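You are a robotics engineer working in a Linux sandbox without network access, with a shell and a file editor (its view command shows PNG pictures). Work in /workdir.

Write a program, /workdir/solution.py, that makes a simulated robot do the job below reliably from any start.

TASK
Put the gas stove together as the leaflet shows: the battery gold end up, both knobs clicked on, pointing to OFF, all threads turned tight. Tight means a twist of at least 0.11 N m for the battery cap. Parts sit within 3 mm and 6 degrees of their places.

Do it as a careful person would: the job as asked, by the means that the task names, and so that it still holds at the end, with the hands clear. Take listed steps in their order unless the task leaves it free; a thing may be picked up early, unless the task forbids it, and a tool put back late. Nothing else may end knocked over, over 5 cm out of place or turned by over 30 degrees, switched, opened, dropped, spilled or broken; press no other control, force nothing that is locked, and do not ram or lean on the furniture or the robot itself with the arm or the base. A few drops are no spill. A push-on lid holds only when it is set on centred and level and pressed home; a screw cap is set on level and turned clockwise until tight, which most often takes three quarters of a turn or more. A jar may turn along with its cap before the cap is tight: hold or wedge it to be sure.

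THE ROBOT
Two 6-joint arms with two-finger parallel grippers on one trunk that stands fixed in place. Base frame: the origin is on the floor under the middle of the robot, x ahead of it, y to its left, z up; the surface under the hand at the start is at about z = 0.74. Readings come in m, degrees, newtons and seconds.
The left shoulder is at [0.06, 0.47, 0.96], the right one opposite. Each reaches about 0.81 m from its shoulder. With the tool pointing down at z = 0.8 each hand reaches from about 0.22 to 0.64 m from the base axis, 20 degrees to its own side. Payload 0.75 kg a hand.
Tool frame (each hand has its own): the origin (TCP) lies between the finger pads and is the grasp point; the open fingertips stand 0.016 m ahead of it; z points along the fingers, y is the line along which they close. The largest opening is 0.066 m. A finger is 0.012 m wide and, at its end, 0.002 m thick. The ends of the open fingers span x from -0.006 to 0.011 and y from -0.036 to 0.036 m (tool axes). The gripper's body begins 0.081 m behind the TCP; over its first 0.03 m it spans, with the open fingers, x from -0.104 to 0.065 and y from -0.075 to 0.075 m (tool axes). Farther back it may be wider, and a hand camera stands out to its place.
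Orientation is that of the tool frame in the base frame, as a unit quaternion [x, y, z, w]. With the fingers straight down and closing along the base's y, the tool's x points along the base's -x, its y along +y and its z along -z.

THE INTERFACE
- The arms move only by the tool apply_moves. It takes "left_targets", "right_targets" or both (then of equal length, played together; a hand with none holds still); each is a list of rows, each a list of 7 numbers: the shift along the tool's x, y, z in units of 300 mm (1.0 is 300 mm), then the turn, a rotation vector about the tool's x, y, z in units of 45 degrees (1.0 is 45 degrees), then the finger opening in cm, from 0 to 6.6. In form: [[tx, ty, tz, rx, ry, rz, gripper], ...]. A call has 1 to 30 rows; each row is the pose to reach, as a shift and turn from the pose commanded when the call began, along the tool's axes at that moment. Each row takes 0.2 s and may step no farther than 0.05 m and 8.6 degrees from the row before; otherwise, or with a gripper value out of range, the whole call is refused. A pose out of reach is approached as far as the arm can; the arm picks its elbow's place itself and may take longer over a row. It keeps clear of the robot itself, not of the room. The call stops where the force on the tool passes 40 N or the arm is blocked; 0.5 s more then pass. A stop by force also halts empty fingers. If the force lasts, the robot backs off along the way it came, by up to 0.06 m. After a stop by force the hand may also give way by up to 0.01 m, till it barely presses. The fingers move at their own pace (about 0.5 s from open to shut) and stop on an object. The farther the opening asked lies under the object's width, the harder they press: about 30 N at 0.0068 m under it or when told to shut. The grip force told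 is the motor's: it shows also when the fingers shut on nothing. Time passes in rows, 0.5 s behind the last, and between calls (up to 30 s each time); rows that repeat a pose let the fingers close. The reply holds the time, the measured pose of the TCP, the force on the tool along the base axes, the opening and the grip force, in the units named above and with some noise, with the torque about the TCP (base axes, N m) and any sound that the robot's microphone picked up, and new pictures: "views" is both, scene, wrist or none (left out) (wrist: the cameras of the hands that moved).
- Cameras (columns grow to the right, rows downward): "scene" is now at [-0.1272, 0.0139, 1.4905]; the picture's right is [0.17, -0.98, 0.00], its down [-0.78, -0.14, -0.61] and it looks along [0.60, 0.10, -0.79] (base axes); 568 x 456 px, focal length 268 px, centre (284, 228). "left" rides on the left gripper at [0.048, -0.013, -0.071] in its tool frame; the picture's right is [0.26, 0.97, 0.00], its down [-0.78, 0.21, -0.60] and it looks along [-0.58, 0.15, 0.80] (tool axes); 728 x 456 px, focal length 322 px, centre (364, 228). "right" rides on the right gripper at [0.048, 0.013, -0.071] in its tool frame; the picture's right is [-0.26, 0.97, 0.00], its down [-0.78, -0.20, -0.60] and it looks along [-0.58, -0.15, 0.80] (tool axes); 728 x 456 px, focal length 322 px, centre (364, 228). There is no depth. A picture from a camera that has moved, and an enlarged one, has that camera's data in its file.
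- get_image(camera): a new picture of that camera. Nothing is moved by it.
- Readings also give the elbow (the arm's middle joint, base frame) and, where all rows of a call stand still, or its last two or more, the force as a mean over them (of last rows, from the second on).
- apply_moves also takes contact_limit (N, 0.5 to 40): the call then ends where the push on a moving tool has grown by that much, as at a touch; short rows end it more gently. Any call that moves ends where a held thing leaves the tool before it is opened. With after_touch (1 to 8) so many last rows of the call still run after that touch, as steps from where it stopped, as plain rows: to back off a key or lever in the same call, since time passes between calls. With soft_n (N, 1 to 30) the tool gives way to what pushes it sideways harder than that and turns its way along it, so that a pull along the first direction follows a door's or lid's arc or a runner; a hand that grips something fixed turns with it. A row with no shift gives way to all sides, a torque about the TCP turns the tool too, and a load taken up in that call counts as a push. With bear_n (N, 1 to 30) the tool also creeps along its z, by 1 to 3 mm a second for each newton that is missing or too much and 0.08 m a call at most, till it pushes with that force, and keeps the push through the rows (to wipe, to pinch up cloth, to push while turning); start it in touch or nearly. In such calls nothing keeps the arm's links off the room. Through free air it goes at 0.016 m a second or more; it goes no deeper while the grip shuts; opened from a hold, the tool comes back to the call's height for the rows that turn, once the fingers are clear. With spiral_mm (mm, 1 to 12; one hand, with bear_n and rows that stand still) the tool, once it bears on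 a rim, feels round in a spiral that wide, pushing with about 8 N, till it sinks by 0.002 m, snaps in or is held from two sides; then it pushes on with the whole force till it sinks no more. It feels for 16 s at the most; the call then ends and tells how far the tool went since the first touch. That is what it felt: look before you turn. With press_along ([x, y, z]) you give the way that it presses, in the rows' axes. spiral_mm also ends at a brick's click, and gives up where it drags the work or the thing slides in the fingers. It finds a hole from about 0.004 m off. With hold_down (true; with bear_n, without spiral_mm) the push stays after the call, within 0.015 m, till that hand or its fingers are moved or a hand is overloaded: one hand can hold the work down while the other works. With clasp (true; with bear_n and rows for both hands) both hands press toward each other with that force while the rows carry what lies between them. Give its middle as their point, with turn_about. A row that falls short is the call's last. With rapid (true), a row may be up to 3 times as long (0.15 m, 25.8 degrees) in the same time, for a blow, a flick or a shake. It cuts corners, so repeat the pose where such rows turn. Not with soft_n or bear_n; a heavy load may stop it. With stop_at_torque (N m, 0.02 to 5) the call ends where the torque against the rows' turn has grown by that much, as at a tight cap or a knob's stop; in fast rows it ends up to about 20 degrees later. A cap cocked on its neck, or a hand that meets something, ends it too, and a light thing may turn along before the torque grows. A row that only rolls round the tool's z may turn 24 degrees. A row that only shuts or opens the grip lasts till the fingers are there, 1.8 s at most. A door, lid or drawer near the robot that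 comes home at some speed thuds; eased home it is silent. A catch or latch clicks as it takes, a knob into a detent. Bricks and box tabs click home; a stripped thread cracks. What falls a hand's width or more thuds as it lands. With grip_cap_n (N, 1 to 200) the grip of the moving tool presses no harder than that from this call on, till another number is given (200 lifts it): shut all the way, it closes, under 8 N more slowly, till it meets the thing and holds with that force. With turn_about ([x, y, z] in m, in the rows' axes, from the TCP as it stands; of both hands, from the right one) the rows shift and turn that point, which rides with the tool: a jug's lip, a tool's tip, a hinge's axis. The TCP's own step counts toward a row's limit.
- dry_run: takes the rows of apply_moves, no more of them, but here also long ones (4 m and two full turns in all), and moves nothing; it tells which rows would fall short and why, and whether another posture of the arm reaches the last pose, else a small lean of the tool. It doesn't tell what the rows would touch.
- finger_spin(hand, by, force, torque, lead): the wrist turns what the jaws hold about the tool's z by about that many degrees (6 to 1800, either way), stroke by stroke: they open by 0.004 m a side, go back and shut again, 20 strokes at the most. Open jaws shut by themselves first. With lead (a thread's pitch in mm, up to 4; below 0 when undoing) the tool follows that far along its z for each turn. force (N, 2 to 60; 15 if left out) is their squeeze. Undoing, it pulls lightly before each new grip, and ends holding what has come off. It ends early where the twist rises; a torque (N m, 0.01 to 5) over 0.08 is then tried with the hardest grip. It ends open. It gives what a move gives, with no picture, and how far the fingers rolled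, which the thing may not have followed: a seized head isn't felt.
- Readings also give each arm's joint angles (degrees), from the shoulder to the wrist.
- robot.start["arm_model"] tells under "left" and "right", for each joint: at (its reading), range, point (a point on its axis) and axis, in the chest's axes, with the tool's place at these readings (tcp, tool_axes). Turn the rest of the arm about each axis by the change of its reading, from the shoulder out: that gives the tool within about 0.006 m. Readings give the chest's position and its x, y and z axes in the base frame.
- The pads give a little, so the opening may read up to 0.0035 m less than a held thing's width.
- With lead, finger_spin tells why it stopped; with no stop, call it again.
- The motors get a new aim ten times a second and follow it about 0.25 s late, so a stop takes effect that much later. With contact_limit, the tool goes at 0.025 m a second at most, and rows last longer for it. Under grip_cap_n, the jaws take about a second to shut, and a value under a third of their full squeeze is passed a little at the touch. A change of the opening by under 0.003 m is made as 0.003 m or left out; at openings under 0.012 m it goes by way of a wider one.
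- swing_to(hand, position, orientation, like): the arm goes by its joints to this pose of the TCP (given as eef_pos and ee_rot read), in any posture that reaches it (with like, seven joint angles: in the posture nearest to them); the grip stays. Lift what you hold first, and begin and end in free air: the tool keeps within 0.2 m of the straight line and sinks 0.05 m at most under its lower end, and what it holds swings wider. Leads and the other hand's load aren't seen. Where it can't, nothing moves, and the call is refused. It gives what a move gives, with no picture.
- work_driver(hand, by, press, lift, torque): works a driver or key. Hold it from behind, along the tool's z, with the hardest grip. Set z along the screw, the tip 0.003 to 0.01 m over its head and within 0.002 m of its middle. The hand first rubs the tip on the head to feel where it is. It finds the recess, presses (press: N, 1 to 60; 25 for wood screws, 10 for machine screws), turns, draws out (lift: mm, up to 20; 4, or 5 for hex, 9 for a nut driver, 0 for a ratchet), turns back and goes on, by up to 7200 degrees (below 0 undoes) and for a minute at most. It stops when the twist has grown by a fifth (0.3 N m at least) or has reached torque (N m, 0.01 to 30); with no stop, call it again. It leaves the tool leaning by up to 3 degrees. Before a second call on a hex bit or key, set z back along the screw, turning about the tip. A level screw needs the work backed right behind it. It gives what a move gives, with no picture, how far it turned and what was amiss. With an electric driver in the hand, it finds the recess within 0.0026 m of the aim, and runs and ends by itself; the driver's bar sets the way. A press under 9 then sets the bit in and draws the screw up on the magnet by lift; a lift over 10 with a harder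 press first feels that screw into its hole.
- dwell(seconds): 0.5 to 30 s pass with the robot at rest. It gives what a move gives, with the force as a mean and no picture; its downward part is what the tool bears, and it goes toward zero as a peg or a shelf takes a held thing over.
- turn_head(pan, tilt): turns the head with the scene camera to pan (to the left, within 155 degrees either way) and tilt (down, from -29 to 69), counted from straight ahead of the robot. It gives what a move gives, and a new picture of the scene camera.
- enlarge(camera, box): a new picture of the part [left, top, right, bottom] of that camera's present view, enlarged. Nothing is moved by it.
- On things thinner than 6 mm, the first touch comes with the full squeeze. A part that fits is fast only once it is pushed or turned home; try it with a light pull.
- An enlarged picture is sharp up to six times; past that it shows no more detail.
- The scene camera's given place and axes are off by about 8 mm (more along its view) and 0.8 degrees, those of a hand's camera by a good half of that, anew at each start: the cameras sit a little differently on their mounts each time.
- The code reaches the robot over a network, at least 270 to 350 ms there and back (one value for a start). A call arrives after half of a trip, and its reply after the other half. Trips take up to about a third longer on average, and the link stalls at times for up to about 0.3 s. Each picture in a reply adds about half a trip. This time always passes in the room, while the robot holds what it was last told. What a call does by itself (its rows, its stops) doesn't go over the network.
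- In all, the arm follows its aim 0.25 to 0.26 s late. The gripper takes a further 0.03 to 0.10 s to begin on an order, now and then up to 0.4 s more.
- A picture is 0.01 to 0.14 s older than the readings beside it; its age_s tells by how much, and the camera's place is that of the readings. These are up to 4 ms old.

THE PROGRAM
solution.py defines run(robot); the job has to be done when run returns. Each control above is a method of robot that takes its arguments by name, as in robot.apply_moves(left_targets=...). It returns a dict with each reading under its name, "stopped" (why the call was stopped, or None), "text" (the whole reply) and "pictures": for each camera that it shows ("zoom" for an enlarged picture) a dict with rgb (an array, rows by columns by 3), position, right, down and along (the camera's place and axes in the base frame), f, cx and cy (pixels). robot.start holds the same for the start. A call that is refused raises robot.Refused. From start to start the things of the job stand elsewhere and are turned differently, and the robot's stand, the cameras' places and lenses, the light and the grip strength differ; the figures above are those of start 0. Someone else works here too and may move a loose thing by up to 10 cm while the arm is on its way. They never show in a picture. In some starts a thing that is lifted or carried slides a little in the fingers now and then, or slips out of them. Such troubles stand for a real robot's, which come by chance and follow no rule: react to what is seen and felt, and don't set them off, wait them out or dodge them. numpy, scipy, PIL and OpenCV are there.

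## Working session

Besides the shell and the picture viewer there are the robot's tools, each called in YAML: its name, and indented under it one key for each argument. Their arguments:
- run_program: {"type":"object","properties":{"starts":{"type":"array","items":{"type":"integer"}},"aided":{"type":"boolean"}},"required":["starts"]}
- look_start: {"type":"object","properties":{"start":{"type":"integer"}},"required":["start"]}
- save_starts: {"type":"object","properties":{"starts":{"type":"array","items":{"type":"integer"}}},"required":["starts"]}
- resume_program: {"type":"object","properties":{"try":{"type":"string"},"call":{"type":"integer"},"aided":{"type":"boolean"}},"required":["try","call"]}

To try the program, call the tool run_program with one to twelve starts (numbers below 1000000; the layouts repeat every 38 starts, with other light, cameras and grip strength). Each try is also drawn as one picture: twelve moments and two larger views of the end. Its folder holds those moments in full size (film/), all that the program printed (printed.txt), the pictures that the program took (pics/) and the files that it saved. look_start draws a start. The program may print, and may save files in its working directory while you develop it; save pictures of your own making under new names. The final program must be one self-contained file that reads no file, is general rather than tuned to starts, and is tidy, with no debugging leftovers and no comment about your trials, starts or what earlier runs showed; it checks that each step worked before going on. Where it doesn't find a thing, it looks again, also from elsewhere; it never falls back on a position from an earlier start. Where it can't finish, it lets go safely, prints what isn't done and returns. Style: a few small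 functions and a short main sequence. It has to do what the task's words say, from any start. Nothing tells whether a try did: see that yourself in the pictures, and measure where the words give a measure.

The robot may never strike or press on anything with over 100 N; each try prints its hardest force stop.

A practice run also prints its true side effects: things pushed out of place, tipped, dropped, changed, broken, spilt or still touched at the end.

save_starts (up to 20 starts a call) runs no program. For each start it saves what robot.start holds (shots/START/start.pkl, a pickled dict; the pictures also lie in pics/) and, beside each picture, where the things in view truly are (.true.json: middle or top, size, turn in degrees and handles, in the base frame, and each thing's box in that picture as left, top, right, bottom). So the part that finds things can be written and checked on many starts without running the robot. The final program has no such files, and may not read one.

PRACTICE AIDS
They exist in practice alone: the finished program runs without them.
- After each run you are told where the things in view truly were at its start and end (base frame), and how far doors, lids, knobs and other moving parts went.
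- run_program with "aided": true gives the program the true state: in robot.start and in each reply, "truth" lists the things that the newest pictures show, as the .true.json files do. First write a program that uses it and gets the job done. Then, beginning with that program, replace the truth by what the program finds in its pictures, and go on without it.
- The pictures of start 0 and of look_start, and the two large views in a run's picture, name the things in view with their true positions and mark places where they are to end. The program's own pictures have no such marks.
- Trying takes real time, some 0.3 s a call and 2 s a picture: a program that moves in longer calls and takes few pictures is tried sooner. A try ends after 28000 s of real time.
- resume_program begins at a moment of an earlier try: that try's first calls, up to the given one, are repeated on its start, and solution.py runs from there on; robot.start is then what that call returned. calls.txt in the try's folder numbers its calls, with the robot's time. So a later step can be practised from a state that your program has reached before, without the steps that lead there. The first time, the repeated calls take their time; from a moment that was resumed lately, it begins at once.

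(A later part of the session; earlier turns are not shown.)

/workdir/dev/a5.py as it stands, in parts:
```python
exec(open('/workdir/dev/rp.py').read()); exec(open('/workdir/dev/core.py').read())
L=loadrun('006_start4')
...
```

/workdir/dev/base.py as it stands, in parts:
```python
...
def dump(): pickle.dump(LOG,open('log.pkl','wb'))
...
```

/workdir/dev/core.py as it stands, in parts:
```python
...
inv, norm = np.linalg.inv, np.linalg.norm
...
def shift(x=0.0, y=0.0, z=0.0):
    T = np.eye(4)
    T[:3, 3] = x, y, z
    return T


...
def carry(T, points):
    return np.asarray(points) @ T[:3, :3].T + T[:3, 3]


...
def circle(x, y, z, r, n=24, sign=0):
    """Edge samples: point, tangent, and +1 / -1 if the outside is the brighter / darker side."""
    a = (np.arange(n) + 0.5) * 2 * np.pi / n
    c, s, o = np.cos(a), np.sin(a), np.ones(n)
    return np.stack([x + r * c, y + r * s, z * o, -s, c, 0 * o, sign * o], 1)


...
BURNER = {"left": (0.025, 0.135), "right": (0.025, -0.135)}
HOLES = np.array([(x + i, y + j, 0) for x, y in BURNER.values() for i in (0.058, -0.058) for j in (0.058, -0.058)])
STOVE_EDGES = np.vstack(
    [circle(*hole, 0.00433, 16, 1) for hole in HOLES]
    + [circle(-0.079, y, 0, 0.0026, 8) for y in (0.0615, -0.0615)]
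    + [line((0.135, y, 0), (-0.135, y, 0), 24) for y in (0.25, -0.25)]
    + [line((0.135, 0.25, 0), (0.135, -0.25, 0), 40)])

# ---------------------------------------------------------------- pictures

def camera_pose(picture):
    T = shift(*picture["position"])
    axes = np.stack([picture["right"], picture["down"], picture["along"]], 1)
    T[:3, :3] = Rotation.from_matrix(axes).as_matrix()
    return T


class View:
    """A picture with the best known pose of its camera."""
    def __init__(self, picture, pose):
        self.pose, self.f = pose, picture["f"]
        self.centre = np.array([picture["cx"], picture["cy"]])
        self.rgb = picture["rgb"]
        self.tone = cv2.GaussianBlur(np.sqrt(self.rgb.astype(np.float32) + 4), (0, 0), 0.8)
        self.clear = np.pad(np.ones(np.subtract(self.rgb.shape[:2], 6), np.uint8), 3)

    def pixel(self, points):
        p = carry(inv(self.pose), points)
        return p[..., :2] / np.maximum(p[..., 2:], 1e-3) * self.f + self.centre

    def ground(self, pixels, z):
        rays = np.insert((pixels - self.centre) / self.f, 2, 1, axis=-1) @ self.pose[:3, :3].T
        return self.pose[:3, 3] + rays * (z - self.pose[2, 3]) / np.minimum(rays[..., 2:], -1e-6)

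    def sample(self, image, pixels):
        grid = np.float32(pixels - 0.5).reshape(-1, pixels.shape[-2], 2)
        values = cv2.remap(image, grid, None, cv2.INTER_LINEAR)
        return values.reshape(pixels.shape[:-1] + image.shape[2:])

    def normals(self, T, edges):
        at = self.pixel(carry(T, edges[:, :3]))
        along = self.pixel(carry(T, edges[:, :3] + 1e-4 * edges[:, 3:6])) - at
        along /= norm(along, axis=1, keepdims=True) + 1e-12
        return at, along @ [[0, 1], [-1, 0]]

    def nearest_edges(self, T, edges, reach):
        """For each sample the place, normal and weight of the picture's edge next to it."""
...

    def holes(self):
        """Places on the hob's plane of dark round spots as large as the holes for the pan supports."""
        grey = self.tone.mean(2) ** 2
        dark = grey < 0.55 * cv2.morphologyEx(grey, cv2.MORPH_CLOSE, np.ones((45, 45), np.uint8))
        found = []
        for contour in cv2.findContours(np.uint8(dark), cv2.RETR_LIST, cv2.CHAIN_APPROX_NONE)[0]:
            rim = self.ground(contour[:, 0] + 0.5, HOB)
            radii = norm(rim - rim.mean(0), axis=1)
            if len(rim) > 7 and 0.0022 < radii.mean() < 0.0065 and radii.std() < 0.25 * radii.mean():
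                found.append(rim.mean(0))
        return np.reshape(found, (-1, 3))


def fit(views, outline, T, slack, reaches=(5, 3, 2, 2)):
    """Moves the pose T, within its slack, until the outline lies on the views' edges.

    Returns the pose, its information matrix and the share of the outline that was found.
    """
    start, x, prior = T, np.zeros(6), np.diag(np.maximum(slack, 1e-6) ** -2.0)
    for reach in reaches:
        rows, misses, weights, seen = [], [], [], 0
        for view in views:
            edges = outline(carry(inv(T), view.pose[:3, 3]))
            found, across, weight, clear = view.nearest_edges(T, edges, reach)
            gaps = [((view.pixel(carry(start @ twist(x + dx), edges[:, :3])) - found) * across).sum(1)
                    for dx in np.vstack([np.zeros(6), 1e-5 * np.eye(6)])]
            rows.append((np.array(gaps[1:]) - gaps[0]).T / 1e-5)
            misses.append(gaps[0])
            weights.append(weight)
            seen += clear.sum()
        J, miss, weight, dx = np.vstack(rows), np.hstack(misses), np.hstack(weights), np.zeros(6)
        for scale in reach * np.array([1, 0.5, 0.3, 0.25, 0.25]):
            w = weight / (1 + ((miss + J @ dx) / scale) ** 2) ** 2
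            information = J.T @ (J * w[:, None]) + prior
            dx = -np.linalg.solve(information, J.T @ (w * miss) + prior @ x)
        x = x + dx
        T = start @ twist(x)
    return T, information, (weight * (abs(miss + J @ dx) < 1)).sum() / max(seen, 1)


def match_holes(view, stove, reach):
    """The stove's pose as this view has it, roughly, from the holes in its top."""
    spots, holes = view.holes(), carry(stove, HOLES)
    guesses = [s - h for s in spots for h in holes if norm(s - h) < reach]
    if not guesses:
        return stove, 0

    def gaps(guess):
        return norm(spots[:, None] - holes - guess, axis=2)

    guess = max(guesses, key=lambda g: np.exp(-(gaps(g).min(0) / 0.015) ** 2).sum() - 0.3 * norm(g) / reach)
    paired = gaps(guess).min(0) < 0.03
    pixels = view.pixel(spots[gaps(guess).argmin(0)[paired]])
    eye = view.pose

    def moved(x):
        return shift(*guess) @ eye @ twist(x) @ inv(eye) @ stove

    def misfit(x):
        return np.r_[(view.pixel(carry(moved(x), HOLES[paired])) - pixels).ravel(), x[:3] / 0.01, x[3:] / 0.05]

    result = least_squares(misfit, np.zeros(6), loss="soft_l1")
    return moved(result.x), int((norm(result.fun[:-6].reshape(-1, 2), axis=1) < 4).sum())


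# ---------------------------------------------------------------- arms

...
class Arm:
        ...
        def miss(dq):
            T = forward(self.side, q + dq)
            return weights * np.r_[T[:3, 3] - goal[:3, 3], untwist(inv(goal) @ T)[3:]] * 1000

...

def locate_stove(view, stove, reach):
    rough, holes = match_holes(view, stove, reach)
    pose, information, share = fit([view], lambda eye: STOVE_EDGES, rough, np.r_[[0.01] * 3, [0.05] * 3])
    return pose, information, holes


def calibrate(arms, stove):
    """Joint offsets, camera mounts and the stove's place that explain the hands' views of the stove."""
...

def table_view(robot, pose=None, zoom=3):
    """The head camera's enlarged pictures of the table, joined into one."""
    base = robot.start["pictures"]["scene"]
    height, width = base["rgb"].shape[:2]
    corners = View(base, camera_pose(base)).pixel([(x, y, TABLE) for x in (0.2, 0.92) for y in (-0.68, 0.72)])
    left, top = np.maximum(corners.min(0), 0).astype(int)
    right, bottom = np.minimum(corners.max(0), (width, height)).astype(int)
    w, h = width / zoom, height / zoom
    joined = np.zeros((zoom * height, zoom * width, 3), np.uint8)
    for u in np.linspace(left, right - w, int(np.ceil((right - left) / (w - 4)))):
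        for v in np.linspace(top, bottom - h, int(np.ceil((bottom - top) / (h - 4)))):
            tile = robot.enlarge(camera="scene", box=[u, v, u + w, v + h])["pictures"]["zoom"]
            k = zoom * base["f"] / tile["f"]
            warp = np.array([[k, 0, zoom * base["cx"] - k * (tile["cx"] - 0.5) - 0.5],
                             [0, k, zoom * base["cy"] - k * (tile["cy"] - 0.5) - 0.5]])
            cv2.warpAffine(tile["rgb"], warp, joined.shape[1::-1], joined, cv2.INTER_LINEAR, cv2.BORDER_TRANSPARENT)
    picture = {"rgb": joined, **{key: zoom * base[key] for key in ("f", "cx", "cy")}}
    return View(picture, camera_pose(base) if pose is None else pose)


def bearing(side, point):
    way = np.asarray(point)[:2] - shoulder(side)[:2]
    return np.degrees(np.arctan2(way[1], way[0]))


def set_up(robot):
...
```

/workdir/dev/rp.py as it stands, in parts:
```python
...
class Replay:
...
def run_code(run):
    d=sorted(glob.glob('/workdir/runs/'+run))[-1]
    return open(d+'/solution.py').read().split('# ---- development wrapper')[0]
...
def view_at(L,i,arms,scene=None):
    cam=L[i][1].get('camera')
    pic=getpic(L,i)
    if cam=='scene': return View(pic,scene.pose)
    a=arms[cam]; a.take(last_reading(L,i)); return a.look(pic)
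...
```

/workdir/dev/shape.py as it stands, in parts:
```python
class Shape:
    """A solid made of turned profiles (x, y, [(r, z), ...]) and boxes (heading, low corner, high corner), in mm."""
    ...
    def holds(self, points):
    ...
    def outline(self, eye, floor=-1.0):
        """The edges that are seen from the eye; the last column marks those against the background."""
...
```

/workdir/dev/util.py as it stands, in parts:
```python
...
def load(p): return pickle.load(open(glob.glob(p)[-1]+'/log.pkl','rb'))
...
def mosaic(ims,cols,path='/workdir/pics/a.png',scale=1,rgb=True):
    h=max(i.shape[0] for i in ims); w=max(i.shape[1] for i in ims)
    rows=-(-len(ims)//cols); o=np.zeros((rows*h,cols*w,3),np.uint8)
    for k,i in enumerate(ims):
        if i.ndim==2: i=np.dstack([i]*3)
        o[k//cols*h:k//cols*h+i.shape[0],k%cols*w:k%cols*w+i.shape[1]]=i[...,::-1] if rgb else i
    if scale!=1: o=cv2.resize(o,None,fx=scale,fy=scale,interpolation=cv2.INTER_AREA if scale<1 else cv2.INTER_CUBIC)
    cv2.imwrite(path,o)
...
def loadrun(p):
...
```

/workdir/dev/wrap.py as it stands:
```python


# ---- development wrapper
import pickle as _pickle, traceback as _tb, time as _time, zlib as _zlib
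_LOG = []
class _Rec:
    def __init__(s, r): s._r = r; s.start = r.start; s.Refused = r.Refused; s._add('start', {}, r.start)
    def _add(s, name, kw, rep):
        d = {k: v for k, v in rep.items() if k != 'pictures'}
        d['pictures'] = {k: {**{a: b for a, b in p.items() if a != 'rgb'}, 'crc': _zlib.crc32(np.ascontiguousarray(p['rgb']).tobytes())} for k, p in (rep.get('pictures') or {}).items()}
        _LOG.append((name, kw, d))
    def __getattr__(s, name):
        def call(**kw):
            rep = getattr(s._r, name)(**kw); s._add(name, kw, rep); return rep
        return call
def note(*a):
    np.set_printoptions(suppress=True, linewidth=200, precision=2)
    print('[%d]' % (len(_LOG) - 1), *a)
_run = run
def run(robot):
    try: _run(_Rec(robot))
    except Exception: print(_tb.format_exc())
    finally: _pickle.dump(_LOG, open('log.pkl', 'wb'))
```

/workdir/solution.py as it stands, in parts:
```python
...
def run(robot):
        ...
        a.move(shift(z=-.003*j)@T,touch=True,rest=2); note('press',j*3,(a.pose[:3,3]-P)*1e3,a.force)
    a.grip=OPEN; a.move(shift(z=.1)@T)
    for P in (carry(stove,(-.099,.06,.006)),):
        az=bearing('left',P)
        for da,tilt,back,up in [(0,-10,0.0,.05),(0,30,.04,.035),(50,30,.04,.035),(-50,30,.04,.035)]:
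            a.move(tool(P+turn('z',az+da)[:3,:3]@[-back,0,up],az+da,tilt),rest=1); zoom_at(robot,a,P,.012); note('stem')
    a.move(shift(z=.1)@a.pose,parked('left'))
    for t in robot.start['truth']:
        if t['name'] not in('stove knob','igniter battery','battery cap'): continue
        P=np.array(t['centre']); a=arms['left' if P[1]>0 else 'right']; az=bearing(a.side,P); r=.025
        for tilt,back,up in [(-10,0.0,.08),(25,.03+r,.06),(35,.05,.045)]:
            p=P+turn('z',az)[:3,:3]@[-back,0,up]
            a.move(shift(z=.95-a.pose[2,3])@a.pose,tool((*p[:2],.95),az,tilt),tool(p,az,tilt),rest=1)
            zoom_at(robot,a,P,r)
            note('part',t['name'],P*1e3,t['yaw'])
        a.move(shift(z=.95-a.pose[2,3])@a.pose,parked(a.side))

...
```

View /workdir/pics/a.png

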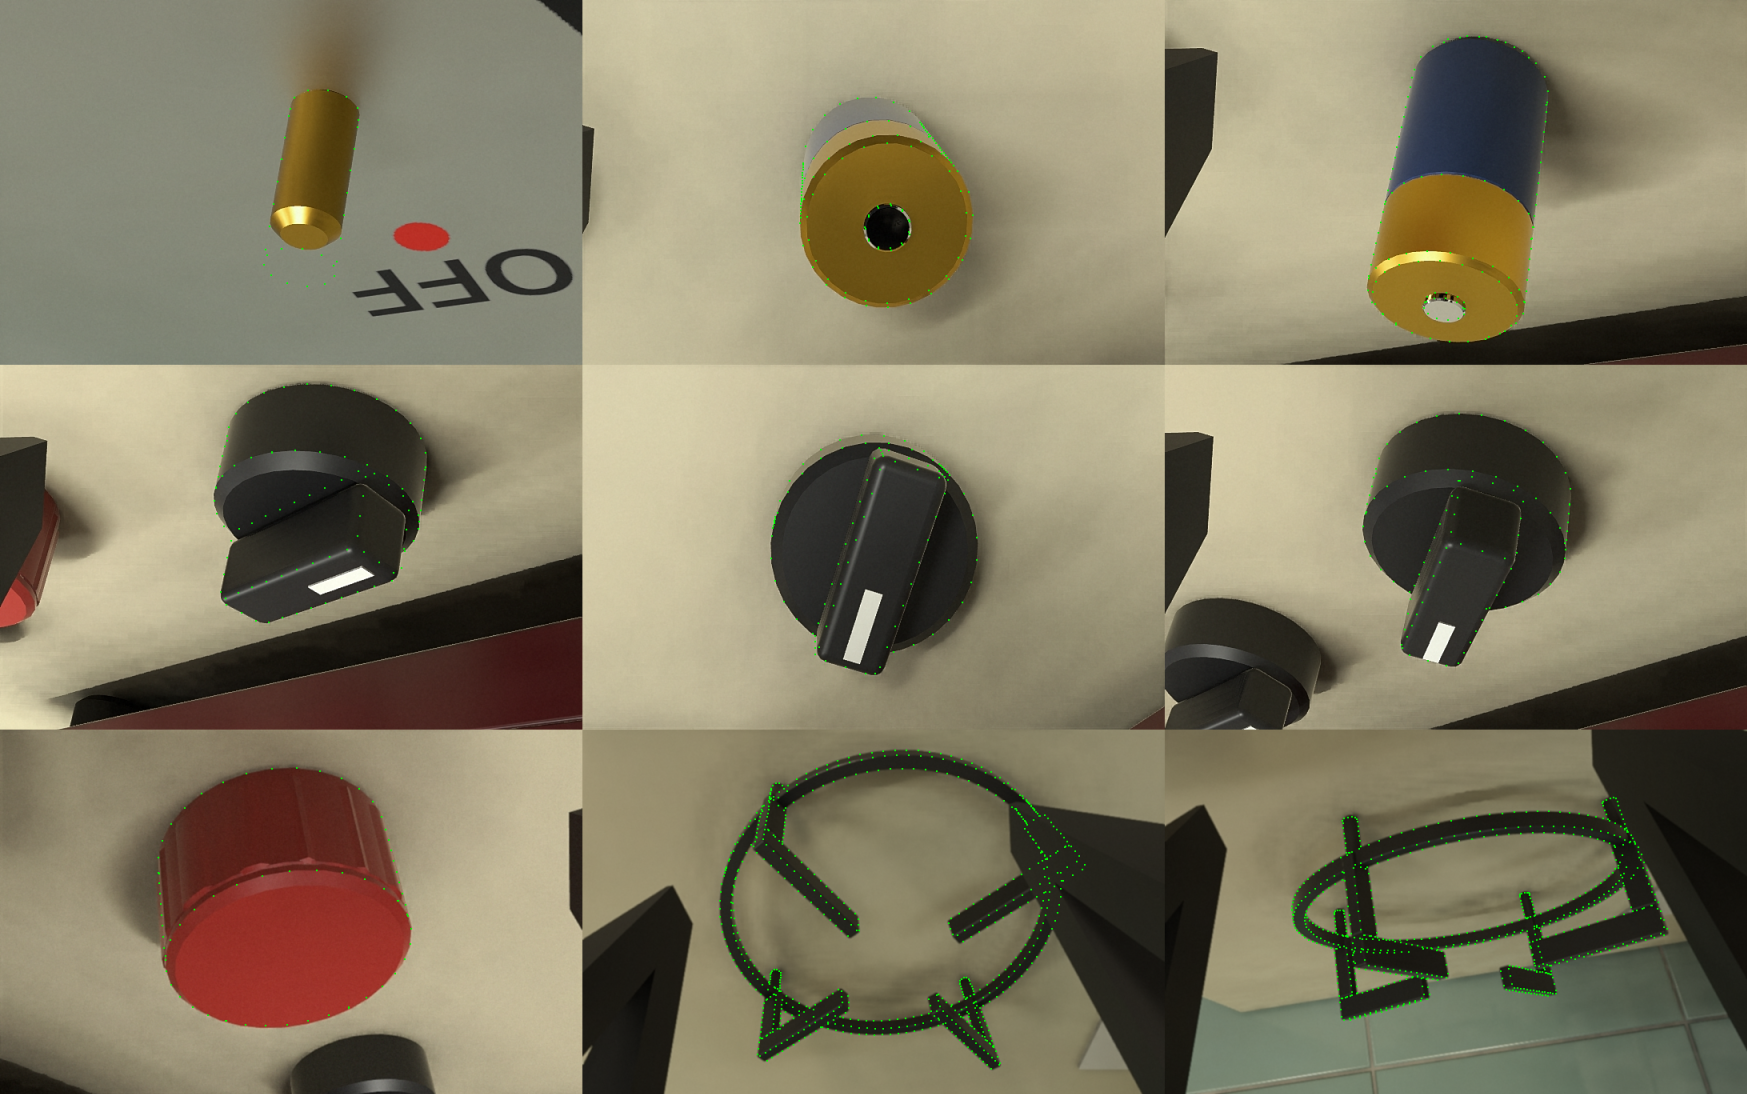

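```bash
cd /workdir && cat > dev/a8.py <<'E'
exec(open('dev/a7.py').read().split("if __name__")[0])
ims=[]; out={k:[] for k in('dot','stem','well','noz')}
for run in ('008*','006*','007*'):
    exec(run_code(run),globals()); L=loadrun(run); arms,stove,scene=set_up(Replay(L)); exec(open('dev/shape.py').read(),globals())
    if run!='007*': ims.append(scene.rgb[200:1000,300:1500])
    STEM=Shape([(0,0,[(0,0),(3,0),(3,12),(2,13),(0,13)])]); WELL=Shape([(0,0,[(14,0),(17,0),(17,11),(16,12),(15,12),(14,11)])]); NOZ=Shape([(0,0,[(0,0),(33,0),(33,2.5),(31.5,4),(10,4),(10,18),(8,20),(0,20)])])
    H=np.vstack([circle(*h,.00433,16,1) for h in HOLES])
    for i in range(45):
        if L[i][0]!='get_image': continue
        v=view_at(L,i,arms); rough,n=match_holes(v,stove,.03)
        if n<4: continue
        T,_,_=fit([v],lambda e:np.vstack([H,STOVE_EDGES[-88:]]),rough,np.r_[[.01]*3,[.05]*3])
        for name,f,places in (('dot',lambda e:circle(0,0,0,.0026,12),[(-.079,.0615),(-.079,-.0615)]),('stem',STEM.outline,[(-.0995,.0615),(-.0995,-.0615)]),('well',WELL.outline,[(.07,0)]),('noz',NOZ.outline,list(BURNER.values()))):
            for p in places:
                u=v.pixel(carry(T,(*p,0)))
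                if not(20<u[0]<700 and 20<u[1]<440) or v.tone[int(u[1])-15,int(u[0])].mean()<7: continue
                t,_,s=fit([v],f,T@shift(*p),[.003,.003,0,0,0,0],(4,3,2,2))
                if s>.5: out[name].append(np.r_[(inv(T)@t)[:2,3]*1e3,s])
for k,o in out.items():
    o=np.array(o); o[:,1]=np.abs(o[:,1]) if k!='well' else o[:,1]; print(k,len(o),np.median(o,0),o.std(0))
mosaic(ims,1,scale=.8)
E
python dev/a8.py
```

```text
Traceback (most recent call last):
  File "/workdir/dev/a8.py", line 4, in <module>
    exec(run_code(run),globals()); L=loadrun(run); arms,stove,scene=set_up(Replay(L)); exec(open('dev/shape.py').read(),globals())
                                     ~~~~~~~^^^^^
  File "<string>", line 19, in loadrun
TypeError: argument of type 'function' is not iterable
```

View /workdir/pics/a.png

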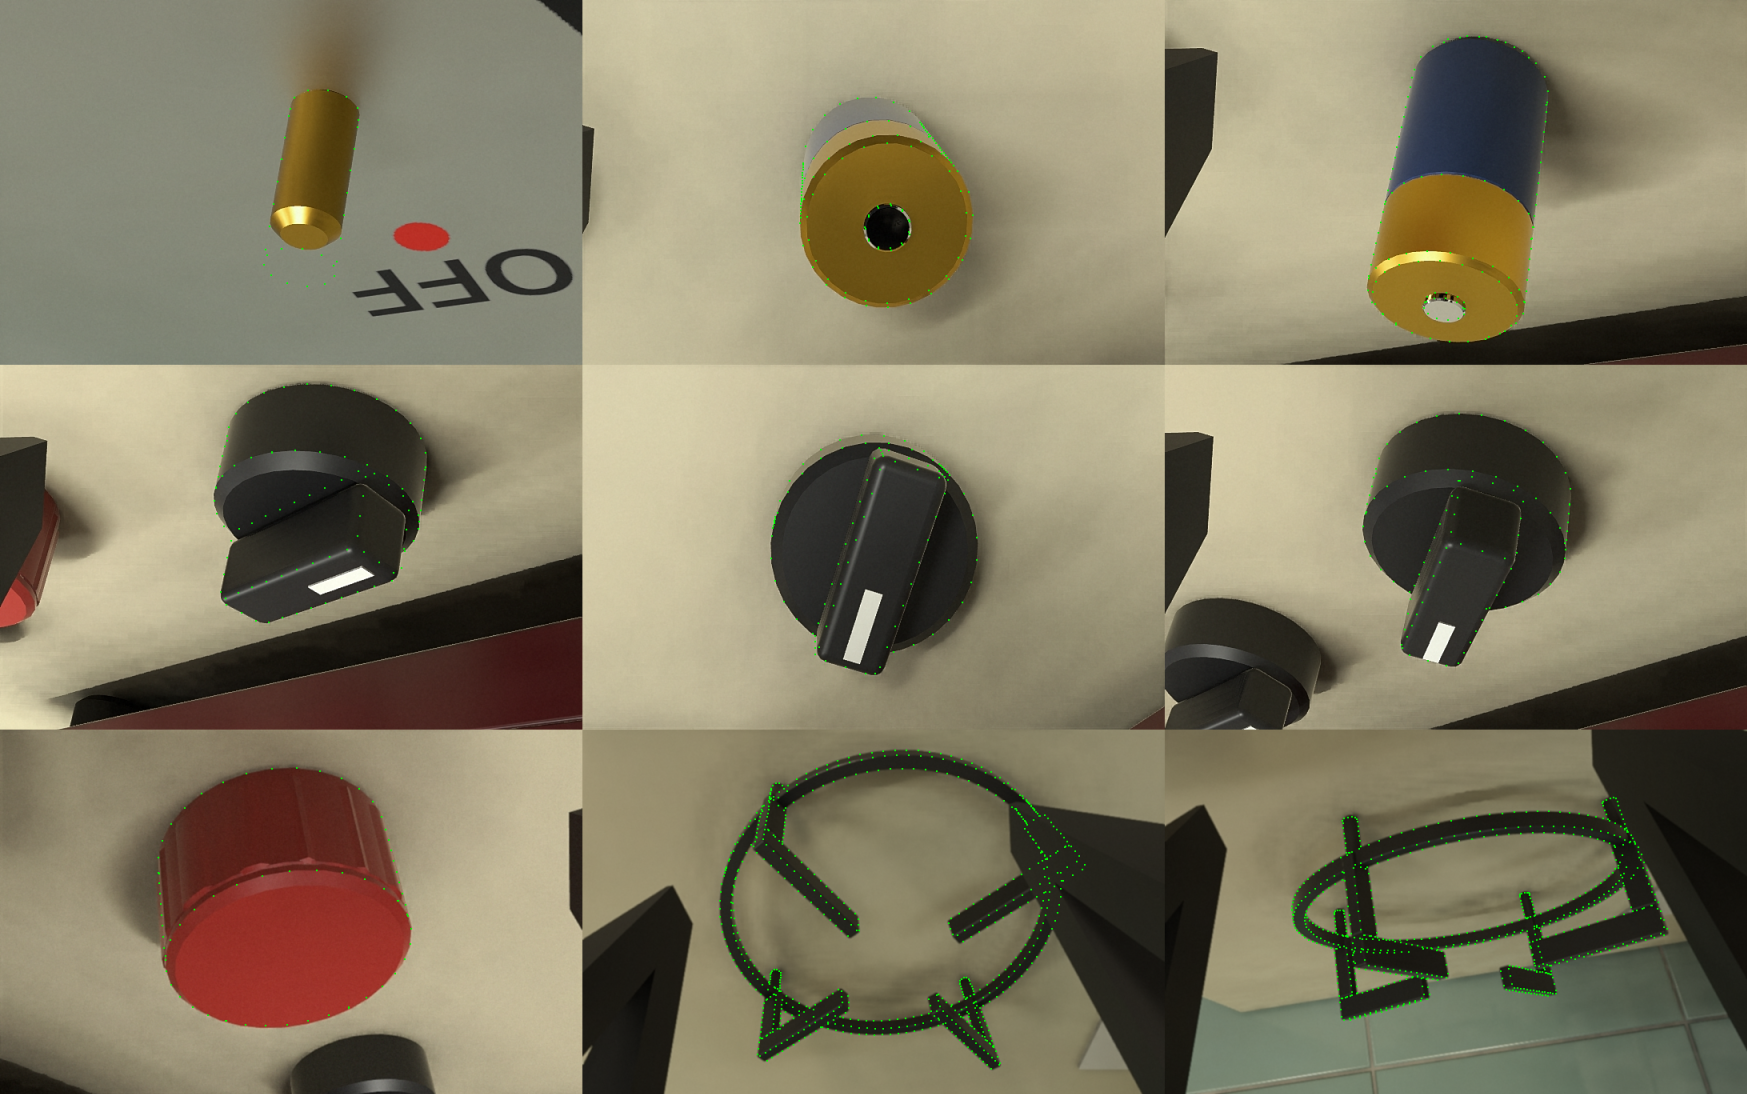

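```bash
cd /workdir && sed -i 's/for run in (/for rn in (/; s/run_code(run)/run_code(rn)/; s/loadrun(run)/loadrun(rn)/; s/if run!=/if rn!=/' dev/a8.py && python dev/a8.py
```

```text
dot 17 [-79.21  61.86   0.82] [0.48 0.9  0.14]
stem 8 [-100.52   61.54    0.72] [0.39 0.91 0.11]
well 8 [69.12 -1.14  0.57] [0.36 1.73 0.03]
noz 22 [ 25.37 134.98   0.6 ] [0.29 0.57 0.06]
```

View /workdir/pics/a.png

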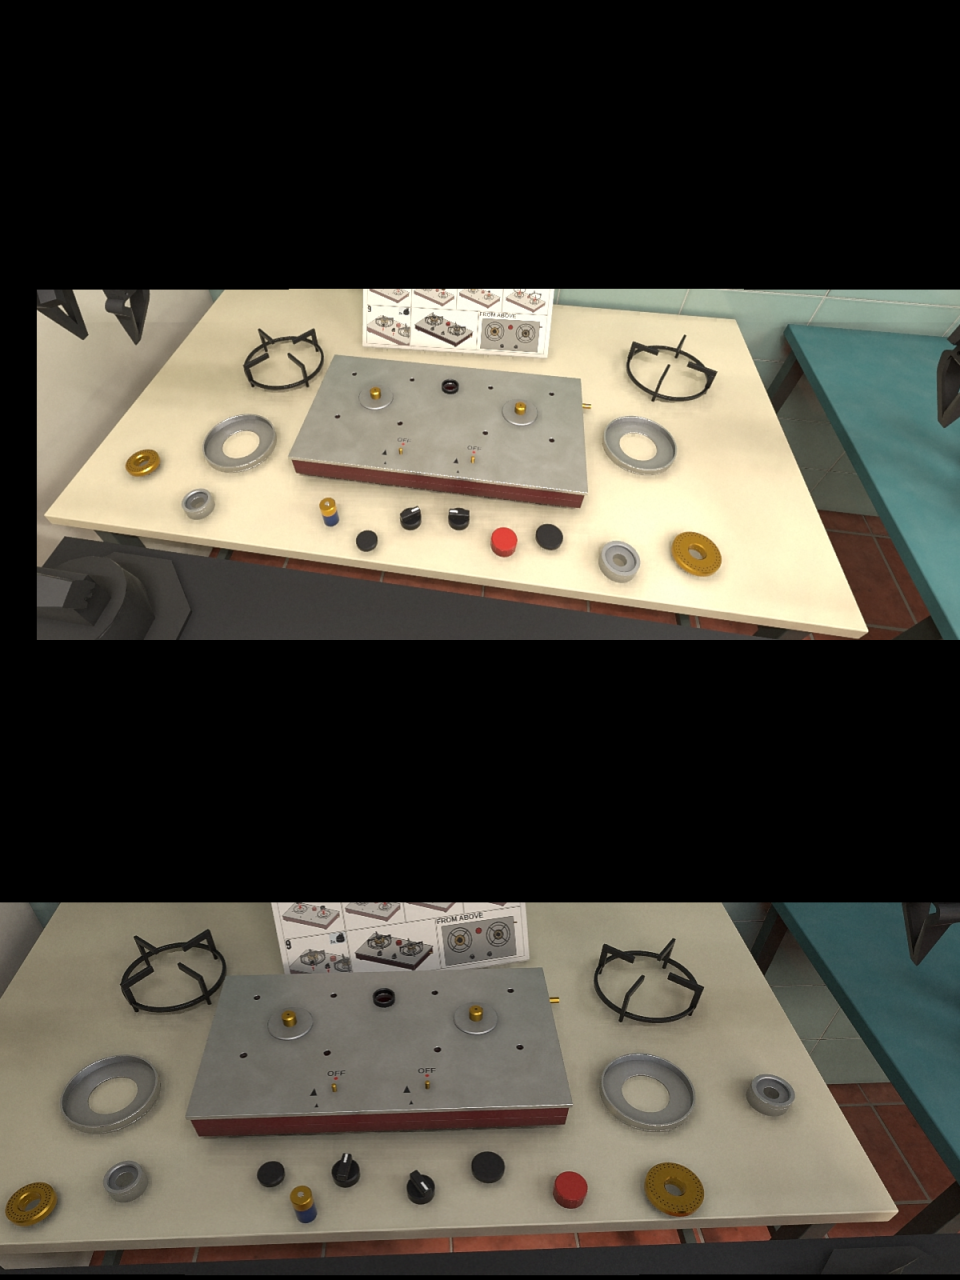

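```bash
cd /workdir && cat > /tmp/t.py <<'E'
exec(open('dev/rp.py').read())
for rn,pts,o in (('008*',[(868,632),(736,320),(45,516),(222,290),(362,347),(548,357),(590,406)],0),('006*',[(898,1212),(0,1252),(60,903),(290,975),(530,958)],640)):
    exec(run_code(rn),globals()); L=loadrun(rn); arms,stove,scene=set_up(Replay(L))
    print(stove[:3,3],[np.round(carry(inv(stove),scene.ground(np.array([u/.8+300,(v-o)/.8+200]),.74))[:2],3).tolist() for u,v in pts])
ims=[]
for s in (3,5,11,19,30,14,13,20):
    st=pickle.load(open(f'shots/{s}/start.pkl','rb')); p=st['pictures']['scene']; ims.append(p['rgb'][40:260,100:480])
mosaic(ims,4,scale=1.2)
E
python /tmp/t.py; grep -l "leaflet" shots/*/pics/*.true.json | wc -l; python - <<'E'
import json,glob,numpy as np
for s in range(38):
    th=[t for f in glob.glob(f'/workdir/shots/{s}/pics/*.true.json') for t in json.load(open(f))['things']]
    st=[t for t in th if t['name']=='gas stove'][0]; lf=[t for t in th if t['name']=='stove leaflet']
    if lf: print(s,np.round(np.array(lf[0]['centre'])-st['centre']-[0,.011,0],3),lf[0]['yaw'],lf[0]['tilt'],lf[0]['foot_top_z'],end='; ')
E
```

```text
[0.52 0.1  0.81] [[-0.265, -0.648], [0.484, -0.651], [-0.265, 0.646], [0.425, 0.656], [0.249, 0.23], [0.276, -0.196], [0.133, -0.281]]
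[0.51 0.05 0.81] [[-0.265, -0.647], [-0.274, 0.457], [0.443, 0.65], [0.212, 0.171], [0.24, -0.251]]
15
3 [ 0.27  -0.018  0.088] -87.0 0 [0.74, 1.005]; 5 [ 0.287 -0.107  0.088] -98.0 0 [0.74, 1.005]; 11 [0.314 0.015 0.088] -77.0 0 [0.74, 1.005]; 19 [ 0.269 -0.045  0.088] -90.0 0 [0.74, 1.005]; 30 [ 0.289 -0.102  0.088] -86.0 0 [0.74, 1.005]; 
```

View /workdir/pics/a.png

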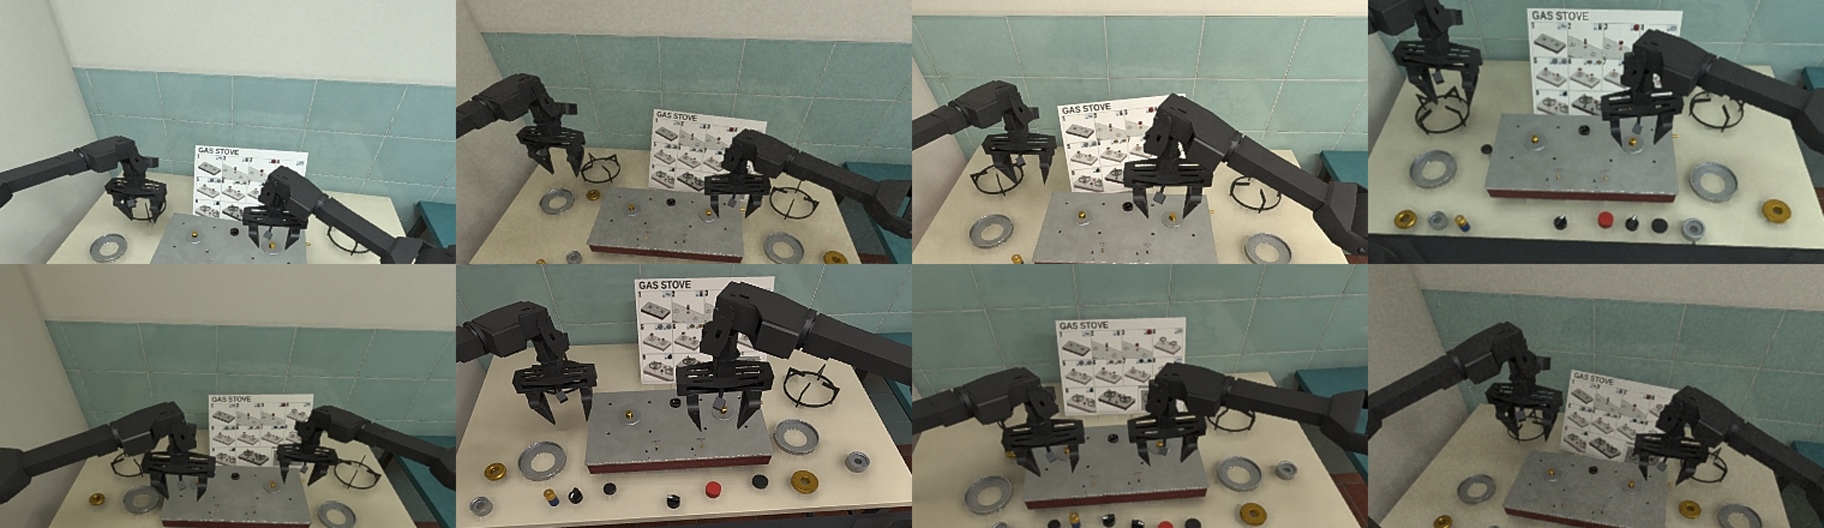

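```bash
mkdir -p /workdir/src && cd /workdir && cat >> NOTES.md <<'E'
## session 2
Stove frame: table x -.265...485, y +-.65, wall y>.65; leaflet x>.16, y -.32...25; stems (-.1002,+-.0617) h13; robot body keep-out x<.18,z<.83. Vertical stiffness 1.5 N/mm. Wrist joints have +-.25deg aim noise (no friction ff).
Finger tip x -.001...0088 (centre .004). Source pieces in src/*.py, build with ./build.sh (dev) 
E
cat > src/1_geometry.py <<'E'
"""Puts the gas stove together in the order of its leaflet."""
import itertools
from collections import namedtuple

import cv2
import numpy as np
from scipy.optimize import least_squares
from scipy.spatial.transform import Rotation

inv, norm = np.linalg.inv, np.linalg.norm
SIDE = {"left": 1, "right": -1}
TABLE, HOB = 0.74, 0.81          # heights of the table and of the stove's top plate
OPEN = 0.066


class Trouble(Exception):
    """A step did not work out."""


# ---------------------------------------------------------------- poses (4 x 4 matrices; metres and degrees)

def turn(axis, degrees):
    c, s = np.cos(np.radians(degrees)), np.sin(np.radians(degrees))
    i, j = {"x": (1, 2), "y": (2, 0), "z": (0, 1)}[axis]
    T = np.eye(4)
    T[i, i], T[i, j], T[j, i], T[j, j] = c, -s, s, c
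    return T


def shift(x=0.0, y=0.0, z=0.0):
    T = np.eye(4)
    T[:3, 3] = x, y, z
    return T


def twist(v):
    T = shift(*v[:3])
    T[:3, :3] = Rotation.from_rotvec(v[3:]).as_matrix()
    return T


def untwist(T):
    return np.r_[T[:3, 3], Rotation.from_matrix(T[:3, :3]).as_rotvec()]


def carry(T, points):
    return np.asarray(points) @ T[:3, :3].T + T[:3, 3]


def wrap(degrees, period=360):
    return (degrees + period / 2) % period - period / 2


def heading(T):
    return np.degrees(np.arctan2(T[1, 0] - T[0, 1], T[0, 0] + T[1, 1]))


def lean(T):
    return np.degrees(np.arccos(np.clip(T[2, 2], -1, 1)))


def apart(A, B):
    return norm(A[:2, 3] - B[:2, 3])


def tool(point, azimuth=0.0, tilt=0.0):
    """Fingers down, tipped forward by tilt towards the azimuth, closing level."""
    return shift(*point) @ turn("z", azimuth) @ turn("y", 180 - tilt)


def between(A, B, step, angle):
    """Poses on the straight way from A to B, at most step and angle apart."""
    spin = untwist(inv(A) @ B)[3:]
    n = int(max(norm(B[:3, 3] - A[:3, 3]) / step, np.degrees(norm(spin)) / angle)) + 1
    return [shift(*(B[:3, 3] - A[:3, 3]) * k / n) @ A @ twist(np.r_[0, 0, 0, spin * k / n])
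            for k in range(1, n + 1)]


def grid(*axes):
    return np.array(list(itertools.product(*axes)), float)


# ---------------------------------------------------------------- kinematics

UPPER, FORE, HAND = (0.05955, 0.0, 0.3), 0.3, 0.1997


def shoulder(side):
    return np.array([0.06, 0.47 * SIDE[side], 0.96])


def bearing(side, point):
    way = np.asarray(point)[:2] - shoulder(side)[:2]
    return np.degrees(np.arctan2(way[1], way[0]))


def roll(side, T):
    """How far the tool is turned away from the arm's own direction."""
    return wrap(np.degrees(np.arctan2(-T[0, 1], T[1, 1])) - bearing(side, T[:3, 3]))


def forward(side, q):
    return (shift(*shoulder(side)) @ turn("z", q[0]) @ turn("y", q[1]) @ shift(*UPPER) @ turn("y", q[2])
            @ shift(z=FORE) @ turn("z", q[3]) @ turn("y", q[4]) @ turn("z", q[5]) @ shift(z=HAND))


def inverse(side, T):
    """Joint angles (elbow up) for a tool pose; the arm is stretched if the pose is too far."""
    w = T[:3, 3] - HAND * T[:3, 2] - shoulder(side)
    upper, crook = norm(UPPER), np.arctan2(UPPER[0], UPPER[2])
    bend = np.arccos(np.clip((w @ w - upper ** 2 - FORE ** 2) / (2 * upper * FORE), -1, 0.965))
    lift = np.arctan2(norm(w[:2]), w[2]) - np.arctan2(FORE * np.sin(bend), upper + FORE * np.cos(bend))
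    q = np.degrees([np.arctan2(w[1], w[0]), lift - crook, bend + crook])
    R = (turn("z", q[0]) @ turn("y", q[1] + q[2])).T @ T
    wrist = np.arctan2(R[1, 2], R[0, 2]), np.arccos(np.clip(R[2, 2], -1, 1)), np.arctan2(R[2, 1], -R[2, 0])
    return np.r_[q, np.degrees(wrist)]


E
{ cat <<'E'
# ---------------------------------------------------------------- shapes

def circle(x, y, z, r, n=24, sign=0):
    """Edge samples: point, tangent, and 1 if the outside is known to be the brighter side."""
    a = (np.arange(n) + 0.5) * 2 * np.pi / n
    c, s, o = np.cos(a), np.sin(a), np.ones(n)
    return np.stack([x + r * c, y + r * s, z * o, -s, c, 0 * o, sign * o], 1)


def line(a, b, n):
    a, b = np.array(a, float), np.array(b, float)
    points = a + (b - a) * (np.arange(n)[:, None] + 0.5) / n
    return np.hstack([points, np.tile([*(b - a) / norm(b - a), 0], (n, 1))])


E
cat dev/shape.py; cat <<'E'


def turned(*corners):
    return Shape([(0, 0, corners)])


def base_shape(r, recess):
    return turned((10.6, 0), (r, 0), (r, 24), (recess + 1.5, 24), (recess, 22.5), (recess, 17.3), (10.6, 17.3))


def flame_shape(r, spigot):
    return turned((12.5, 0), (spigot, 0), (spigot, 6.3), (r, 6.3), (r, 15.5), (r - 2, 17.5), (14, 17.5), (12.5, 16))


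def cap_shape(r):
    return turned((0, 0), (11.9, 0), (11.9, 6.5), (r, 6.5), (r, 14), (r - 2, 16), (0, 16))


BATTERY = turned((0, 0), (12, 0), (12.9, 1), (12.9, 33), (12.9, 48), (12, 49), (3.3, 49), (3.3, 50), (0, 50))
LID = turned((0, 0), (20.5, 0), (20.5, 22.5), (19, 24), (0, 24))
DRIP = turned((33.8, 0), (66, 0), (66, 16), (63, 16), (63, 3), (33.8, 3))
KNOB = Shape([(0, 0, [(0, 0), (17.8, 0), (17.8, 13), (16, 15), (0, 15)])], [(0, (-16.5, -5.3, 15), (16.5, 5.3, 27.3))])
SUPPORT = Shape([(0, 0, [(79.5, 17), (84.5, 17), (84.5, 23), (79.5, 23)])]
                + [(x, y, [(0, 0), (3, 0), (3, 17), (0, 17)]) for x, y in ((82, 0), (0, 82), (-82, 0), (0, -82))],
                [(a, (r, -2.5, low), (86.7, 2.5, high)) for a in (0, 90, 180, 270)
                 for r, low, high in ((77.3, 23, 52), (30.3, 52, 63.7))])

# Where and how the fingers take a part, in its own frame: the direction of the hand, the place along and across
# it, the lowest and highest level gripped, the width there and the opening to come with.
Hold = namedtuple("Hold", "angle along across low high width opening")
# period: turn after which a part looks the same; seat: its height over the hob; entry: where it starts to engage.
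Kind = namedtuple("Kind", "shape period holds seat entry")


def round_holds(low, high, width, *walls):
    return [Hold(0, 0, across, low, high, width, min(width + 0.02, OPEN)) for across in walls or [0]]


SUPPORT_HOLDS = ([Hold(0, along, 0, 0.051, 0.064, 0.005, 0.025) for along in (-0.042, 0.042, -0.07)]
                 + [Hold(45, 0, across, 0.009, 0.023, 0.005, 0.025) for across in (0.082, -0.082)])
KINDS = {
    "battery": Kind(BATTERY, 0, round_holds(0.032, 0.048, 0.026), -0.03, 0.012),
    "battery cap": Kind(LID, 0, round_holds(0.008, 0.022, 0.041), 0.002, 0.02),
    "drip ring": Kind(DRIP, 0, round_holds(0.0055, 0.016, 0.003, 0.0645, -0.0645), 0.0, 0.004),
    "large base": Kind(base_shape(28.8, 21.8), 0, round_holds(0.01, 0.024, 0.0576), 0.004, 0.02),
    "small base": Kind(base_shape(23.4, 17.3), 0, round_holds(0.01, 0.024, 0.0468), 0.004, 0.02),
    "large flame ring": Kind(flame_shape(36, 21.2), 0, [Hold(0, 0, across, 0.007, 0.017, 0.025, 0.036)
                                                        for across in (0.023, -0.023)], 0.0217, 0.028),
    "small flame ring": Kind(flame_shape(28, 16.7), 0, round_holds(0.005, 0.016, 0.056), 0.0217, 0.028),
    "large burner cap": Kind(cap_shape(22), 0, round_holds(0.0075, 0.015, 0.044), 0.0327, 0.0392),
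    "small burner cap": Kind(cap_shape(17.5), 0, round_holds(0.0075, 0.015, 0.035), 0.0327, 0.0392),
    "pan support": Kind(SUPPORT, 90, SUPPORT_HOLDS, -0.008, 0.0),
    "knob": Kind(KNOB, 360, [Hold(a, 0, 0, 0.0165, 0.027, 0.0106, 0.032) for a in (0, 180)], 0.001, 0.013),
}

# The stove, from the middle of its top: x away from the robot, y to the left.
WELL, BURNERS, STEMS = (0.07, 0), [(0.025, 0.135), (0.025, -0.135)], [(-0.1002, 0.0617), (-0.1002, -0.0617)]
HOLES = np.array([(x + i, y + j, 0) for x, y in BURNERS for i, j in grid((0.058, -0.058), (0.058, -0.058))])
STOVE_EDGES = np.vstack([circle(*hole, 0.00433, 16, 1) for hole in HOLES]
                        + [circle(x + 0.021, y, 0, 0.0026, 8) for x, y in STEMS]
                        + [line((0.135, y, 0), (-0.135, y, 0), 24) for y in (0.25, -0.25)]
                        + [line((0.135, 0.25, 0), (0.135, -0.25, 0), 40)])
STEPS = ([("battery", WELL), ("battery cap", WELL)] + [("drip ring", place) for place in BURNERS]
         + [(f"{size} {name}", place) for name in ("base", "flame ring", "burner cap")
            for size, place in zip(("large", "small"), BURNERS)]
         + [("pan support", place) for place in BURNERS] + [("knob", place) for place in STEMS])


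def finger(width, side, backs):
    """Corners of a finger's cross sections at these distances behind its tip, in the tool's frame."""
    return np.array([(x, side * (width / 2 + y), 0.016 - back) for back in backs
                     for x in (-0.001 - 0.356 * back, 0.0088 + 0.204 * back) for y in (0, 0.0021 + 0.425 * back)])


def finger_edges(side):
    tip, base = finger(OPEN, side, [0]), finger(OPEN, side, [0.04])
    return np.vstack([line(tip[3], base[3], 20), line(tip[0], base[0] + [0, side * 0.0039, 0], 20),
                      line(tip[0], tip[2], 8)])


HAND_BODY = np.vstack([grid((-0.035, 0, 0.035), np.linspace(-0.075, 0.075, 7), [-0.081]),
                       grid((-0.104, -0.07, 0.065), (-0.025, 0, 0.025), [-0.081]),
                       grid([0.062], (-0.025, 0, 0.025), [-0.062]),
                       grid((-0.1, 0.06), (-0.05, 0.05), (-0.13, -0.2))])


def hand_points(width):
    return np.vstack([HAND_BODY] + [finger(width, side, np.arange(0, 0.08, 0.015)) for side in (1, -1)])


E
} > src/2_shapes.py
python - <<'E'
s=open('/workdir/dev/core.py').read()
p=s[s.index('# ---------------------------------------------------------------- pictures'):s.index('# ---------------------------------------------------------------- arms')]
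p=p.replace('''    def holes(self):''','''    def hide(self, points):
        """Leaves out the part of the picture that lies behind the hull of the points."""
        hull = cv2.convexHull(np.int32(np.clip(self.pixel(points), -9000, 9000)))
        cv2.polylines(cv2.fillConvexPoly(self.clear, hull, 0), [hull], True, 0, 5)

    def scan(self, T, edges, offsets, blur):
        """How well the picture's edges follow the given ones, for each offset of the pose T."""
        if blur not in self.slopes:
            tone = cv2.GaussianBlur(self.tone, (0, 0), blur)
            dx, dy = (cv2.Sobel(tone, -1, *way) * (blur + 0.8) / 8 for way in ((1, 0), (0, 1)))
            xx, yy, xy = (dx * dx).mean(2), (dy * dy).mean(2), (dx * dy).mean(2)
            self.slopes[blur] = np.dstack([xx - yy, 2 * xy]) * (self.clear / (xx + yy + 0.03))[..., None]
        across = self.normals(T, edges)[1]
        doubled = np.stack([across[:, 0] ** 2 - across[:, 1] ** 2, 2 * across[:, 0] * across[:, 1]], 1)
        pixels = self.pixel(carry(T, edges[:, :3]) + offsets[:, None])
        return (self.sample(self.slopes[blur], pixels) * doubled).sum(2).mean(1)

    def holes(self):''')
p=p.replace("self.clear = np.pad(np.ones(np.subtract(self.rgb.shape[:2], 6), np.uint8), 3)","self.clear = np.pad(np.ones(np.subtract(self.rgb.shape[:2], 6), np.uint8), 3)\n        self.slopes = {}")
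p=p.replace('''def match_holes(''','''def support_of(view, shape, T, floor=-1.0):
    """The share of the shape's silhouette that the view shows at the pose T."""
    edges = shape.outline(carry(inv(T), view.pose[:3, 3]), floor)
    edges = edges[edges[:, 7] > 0]
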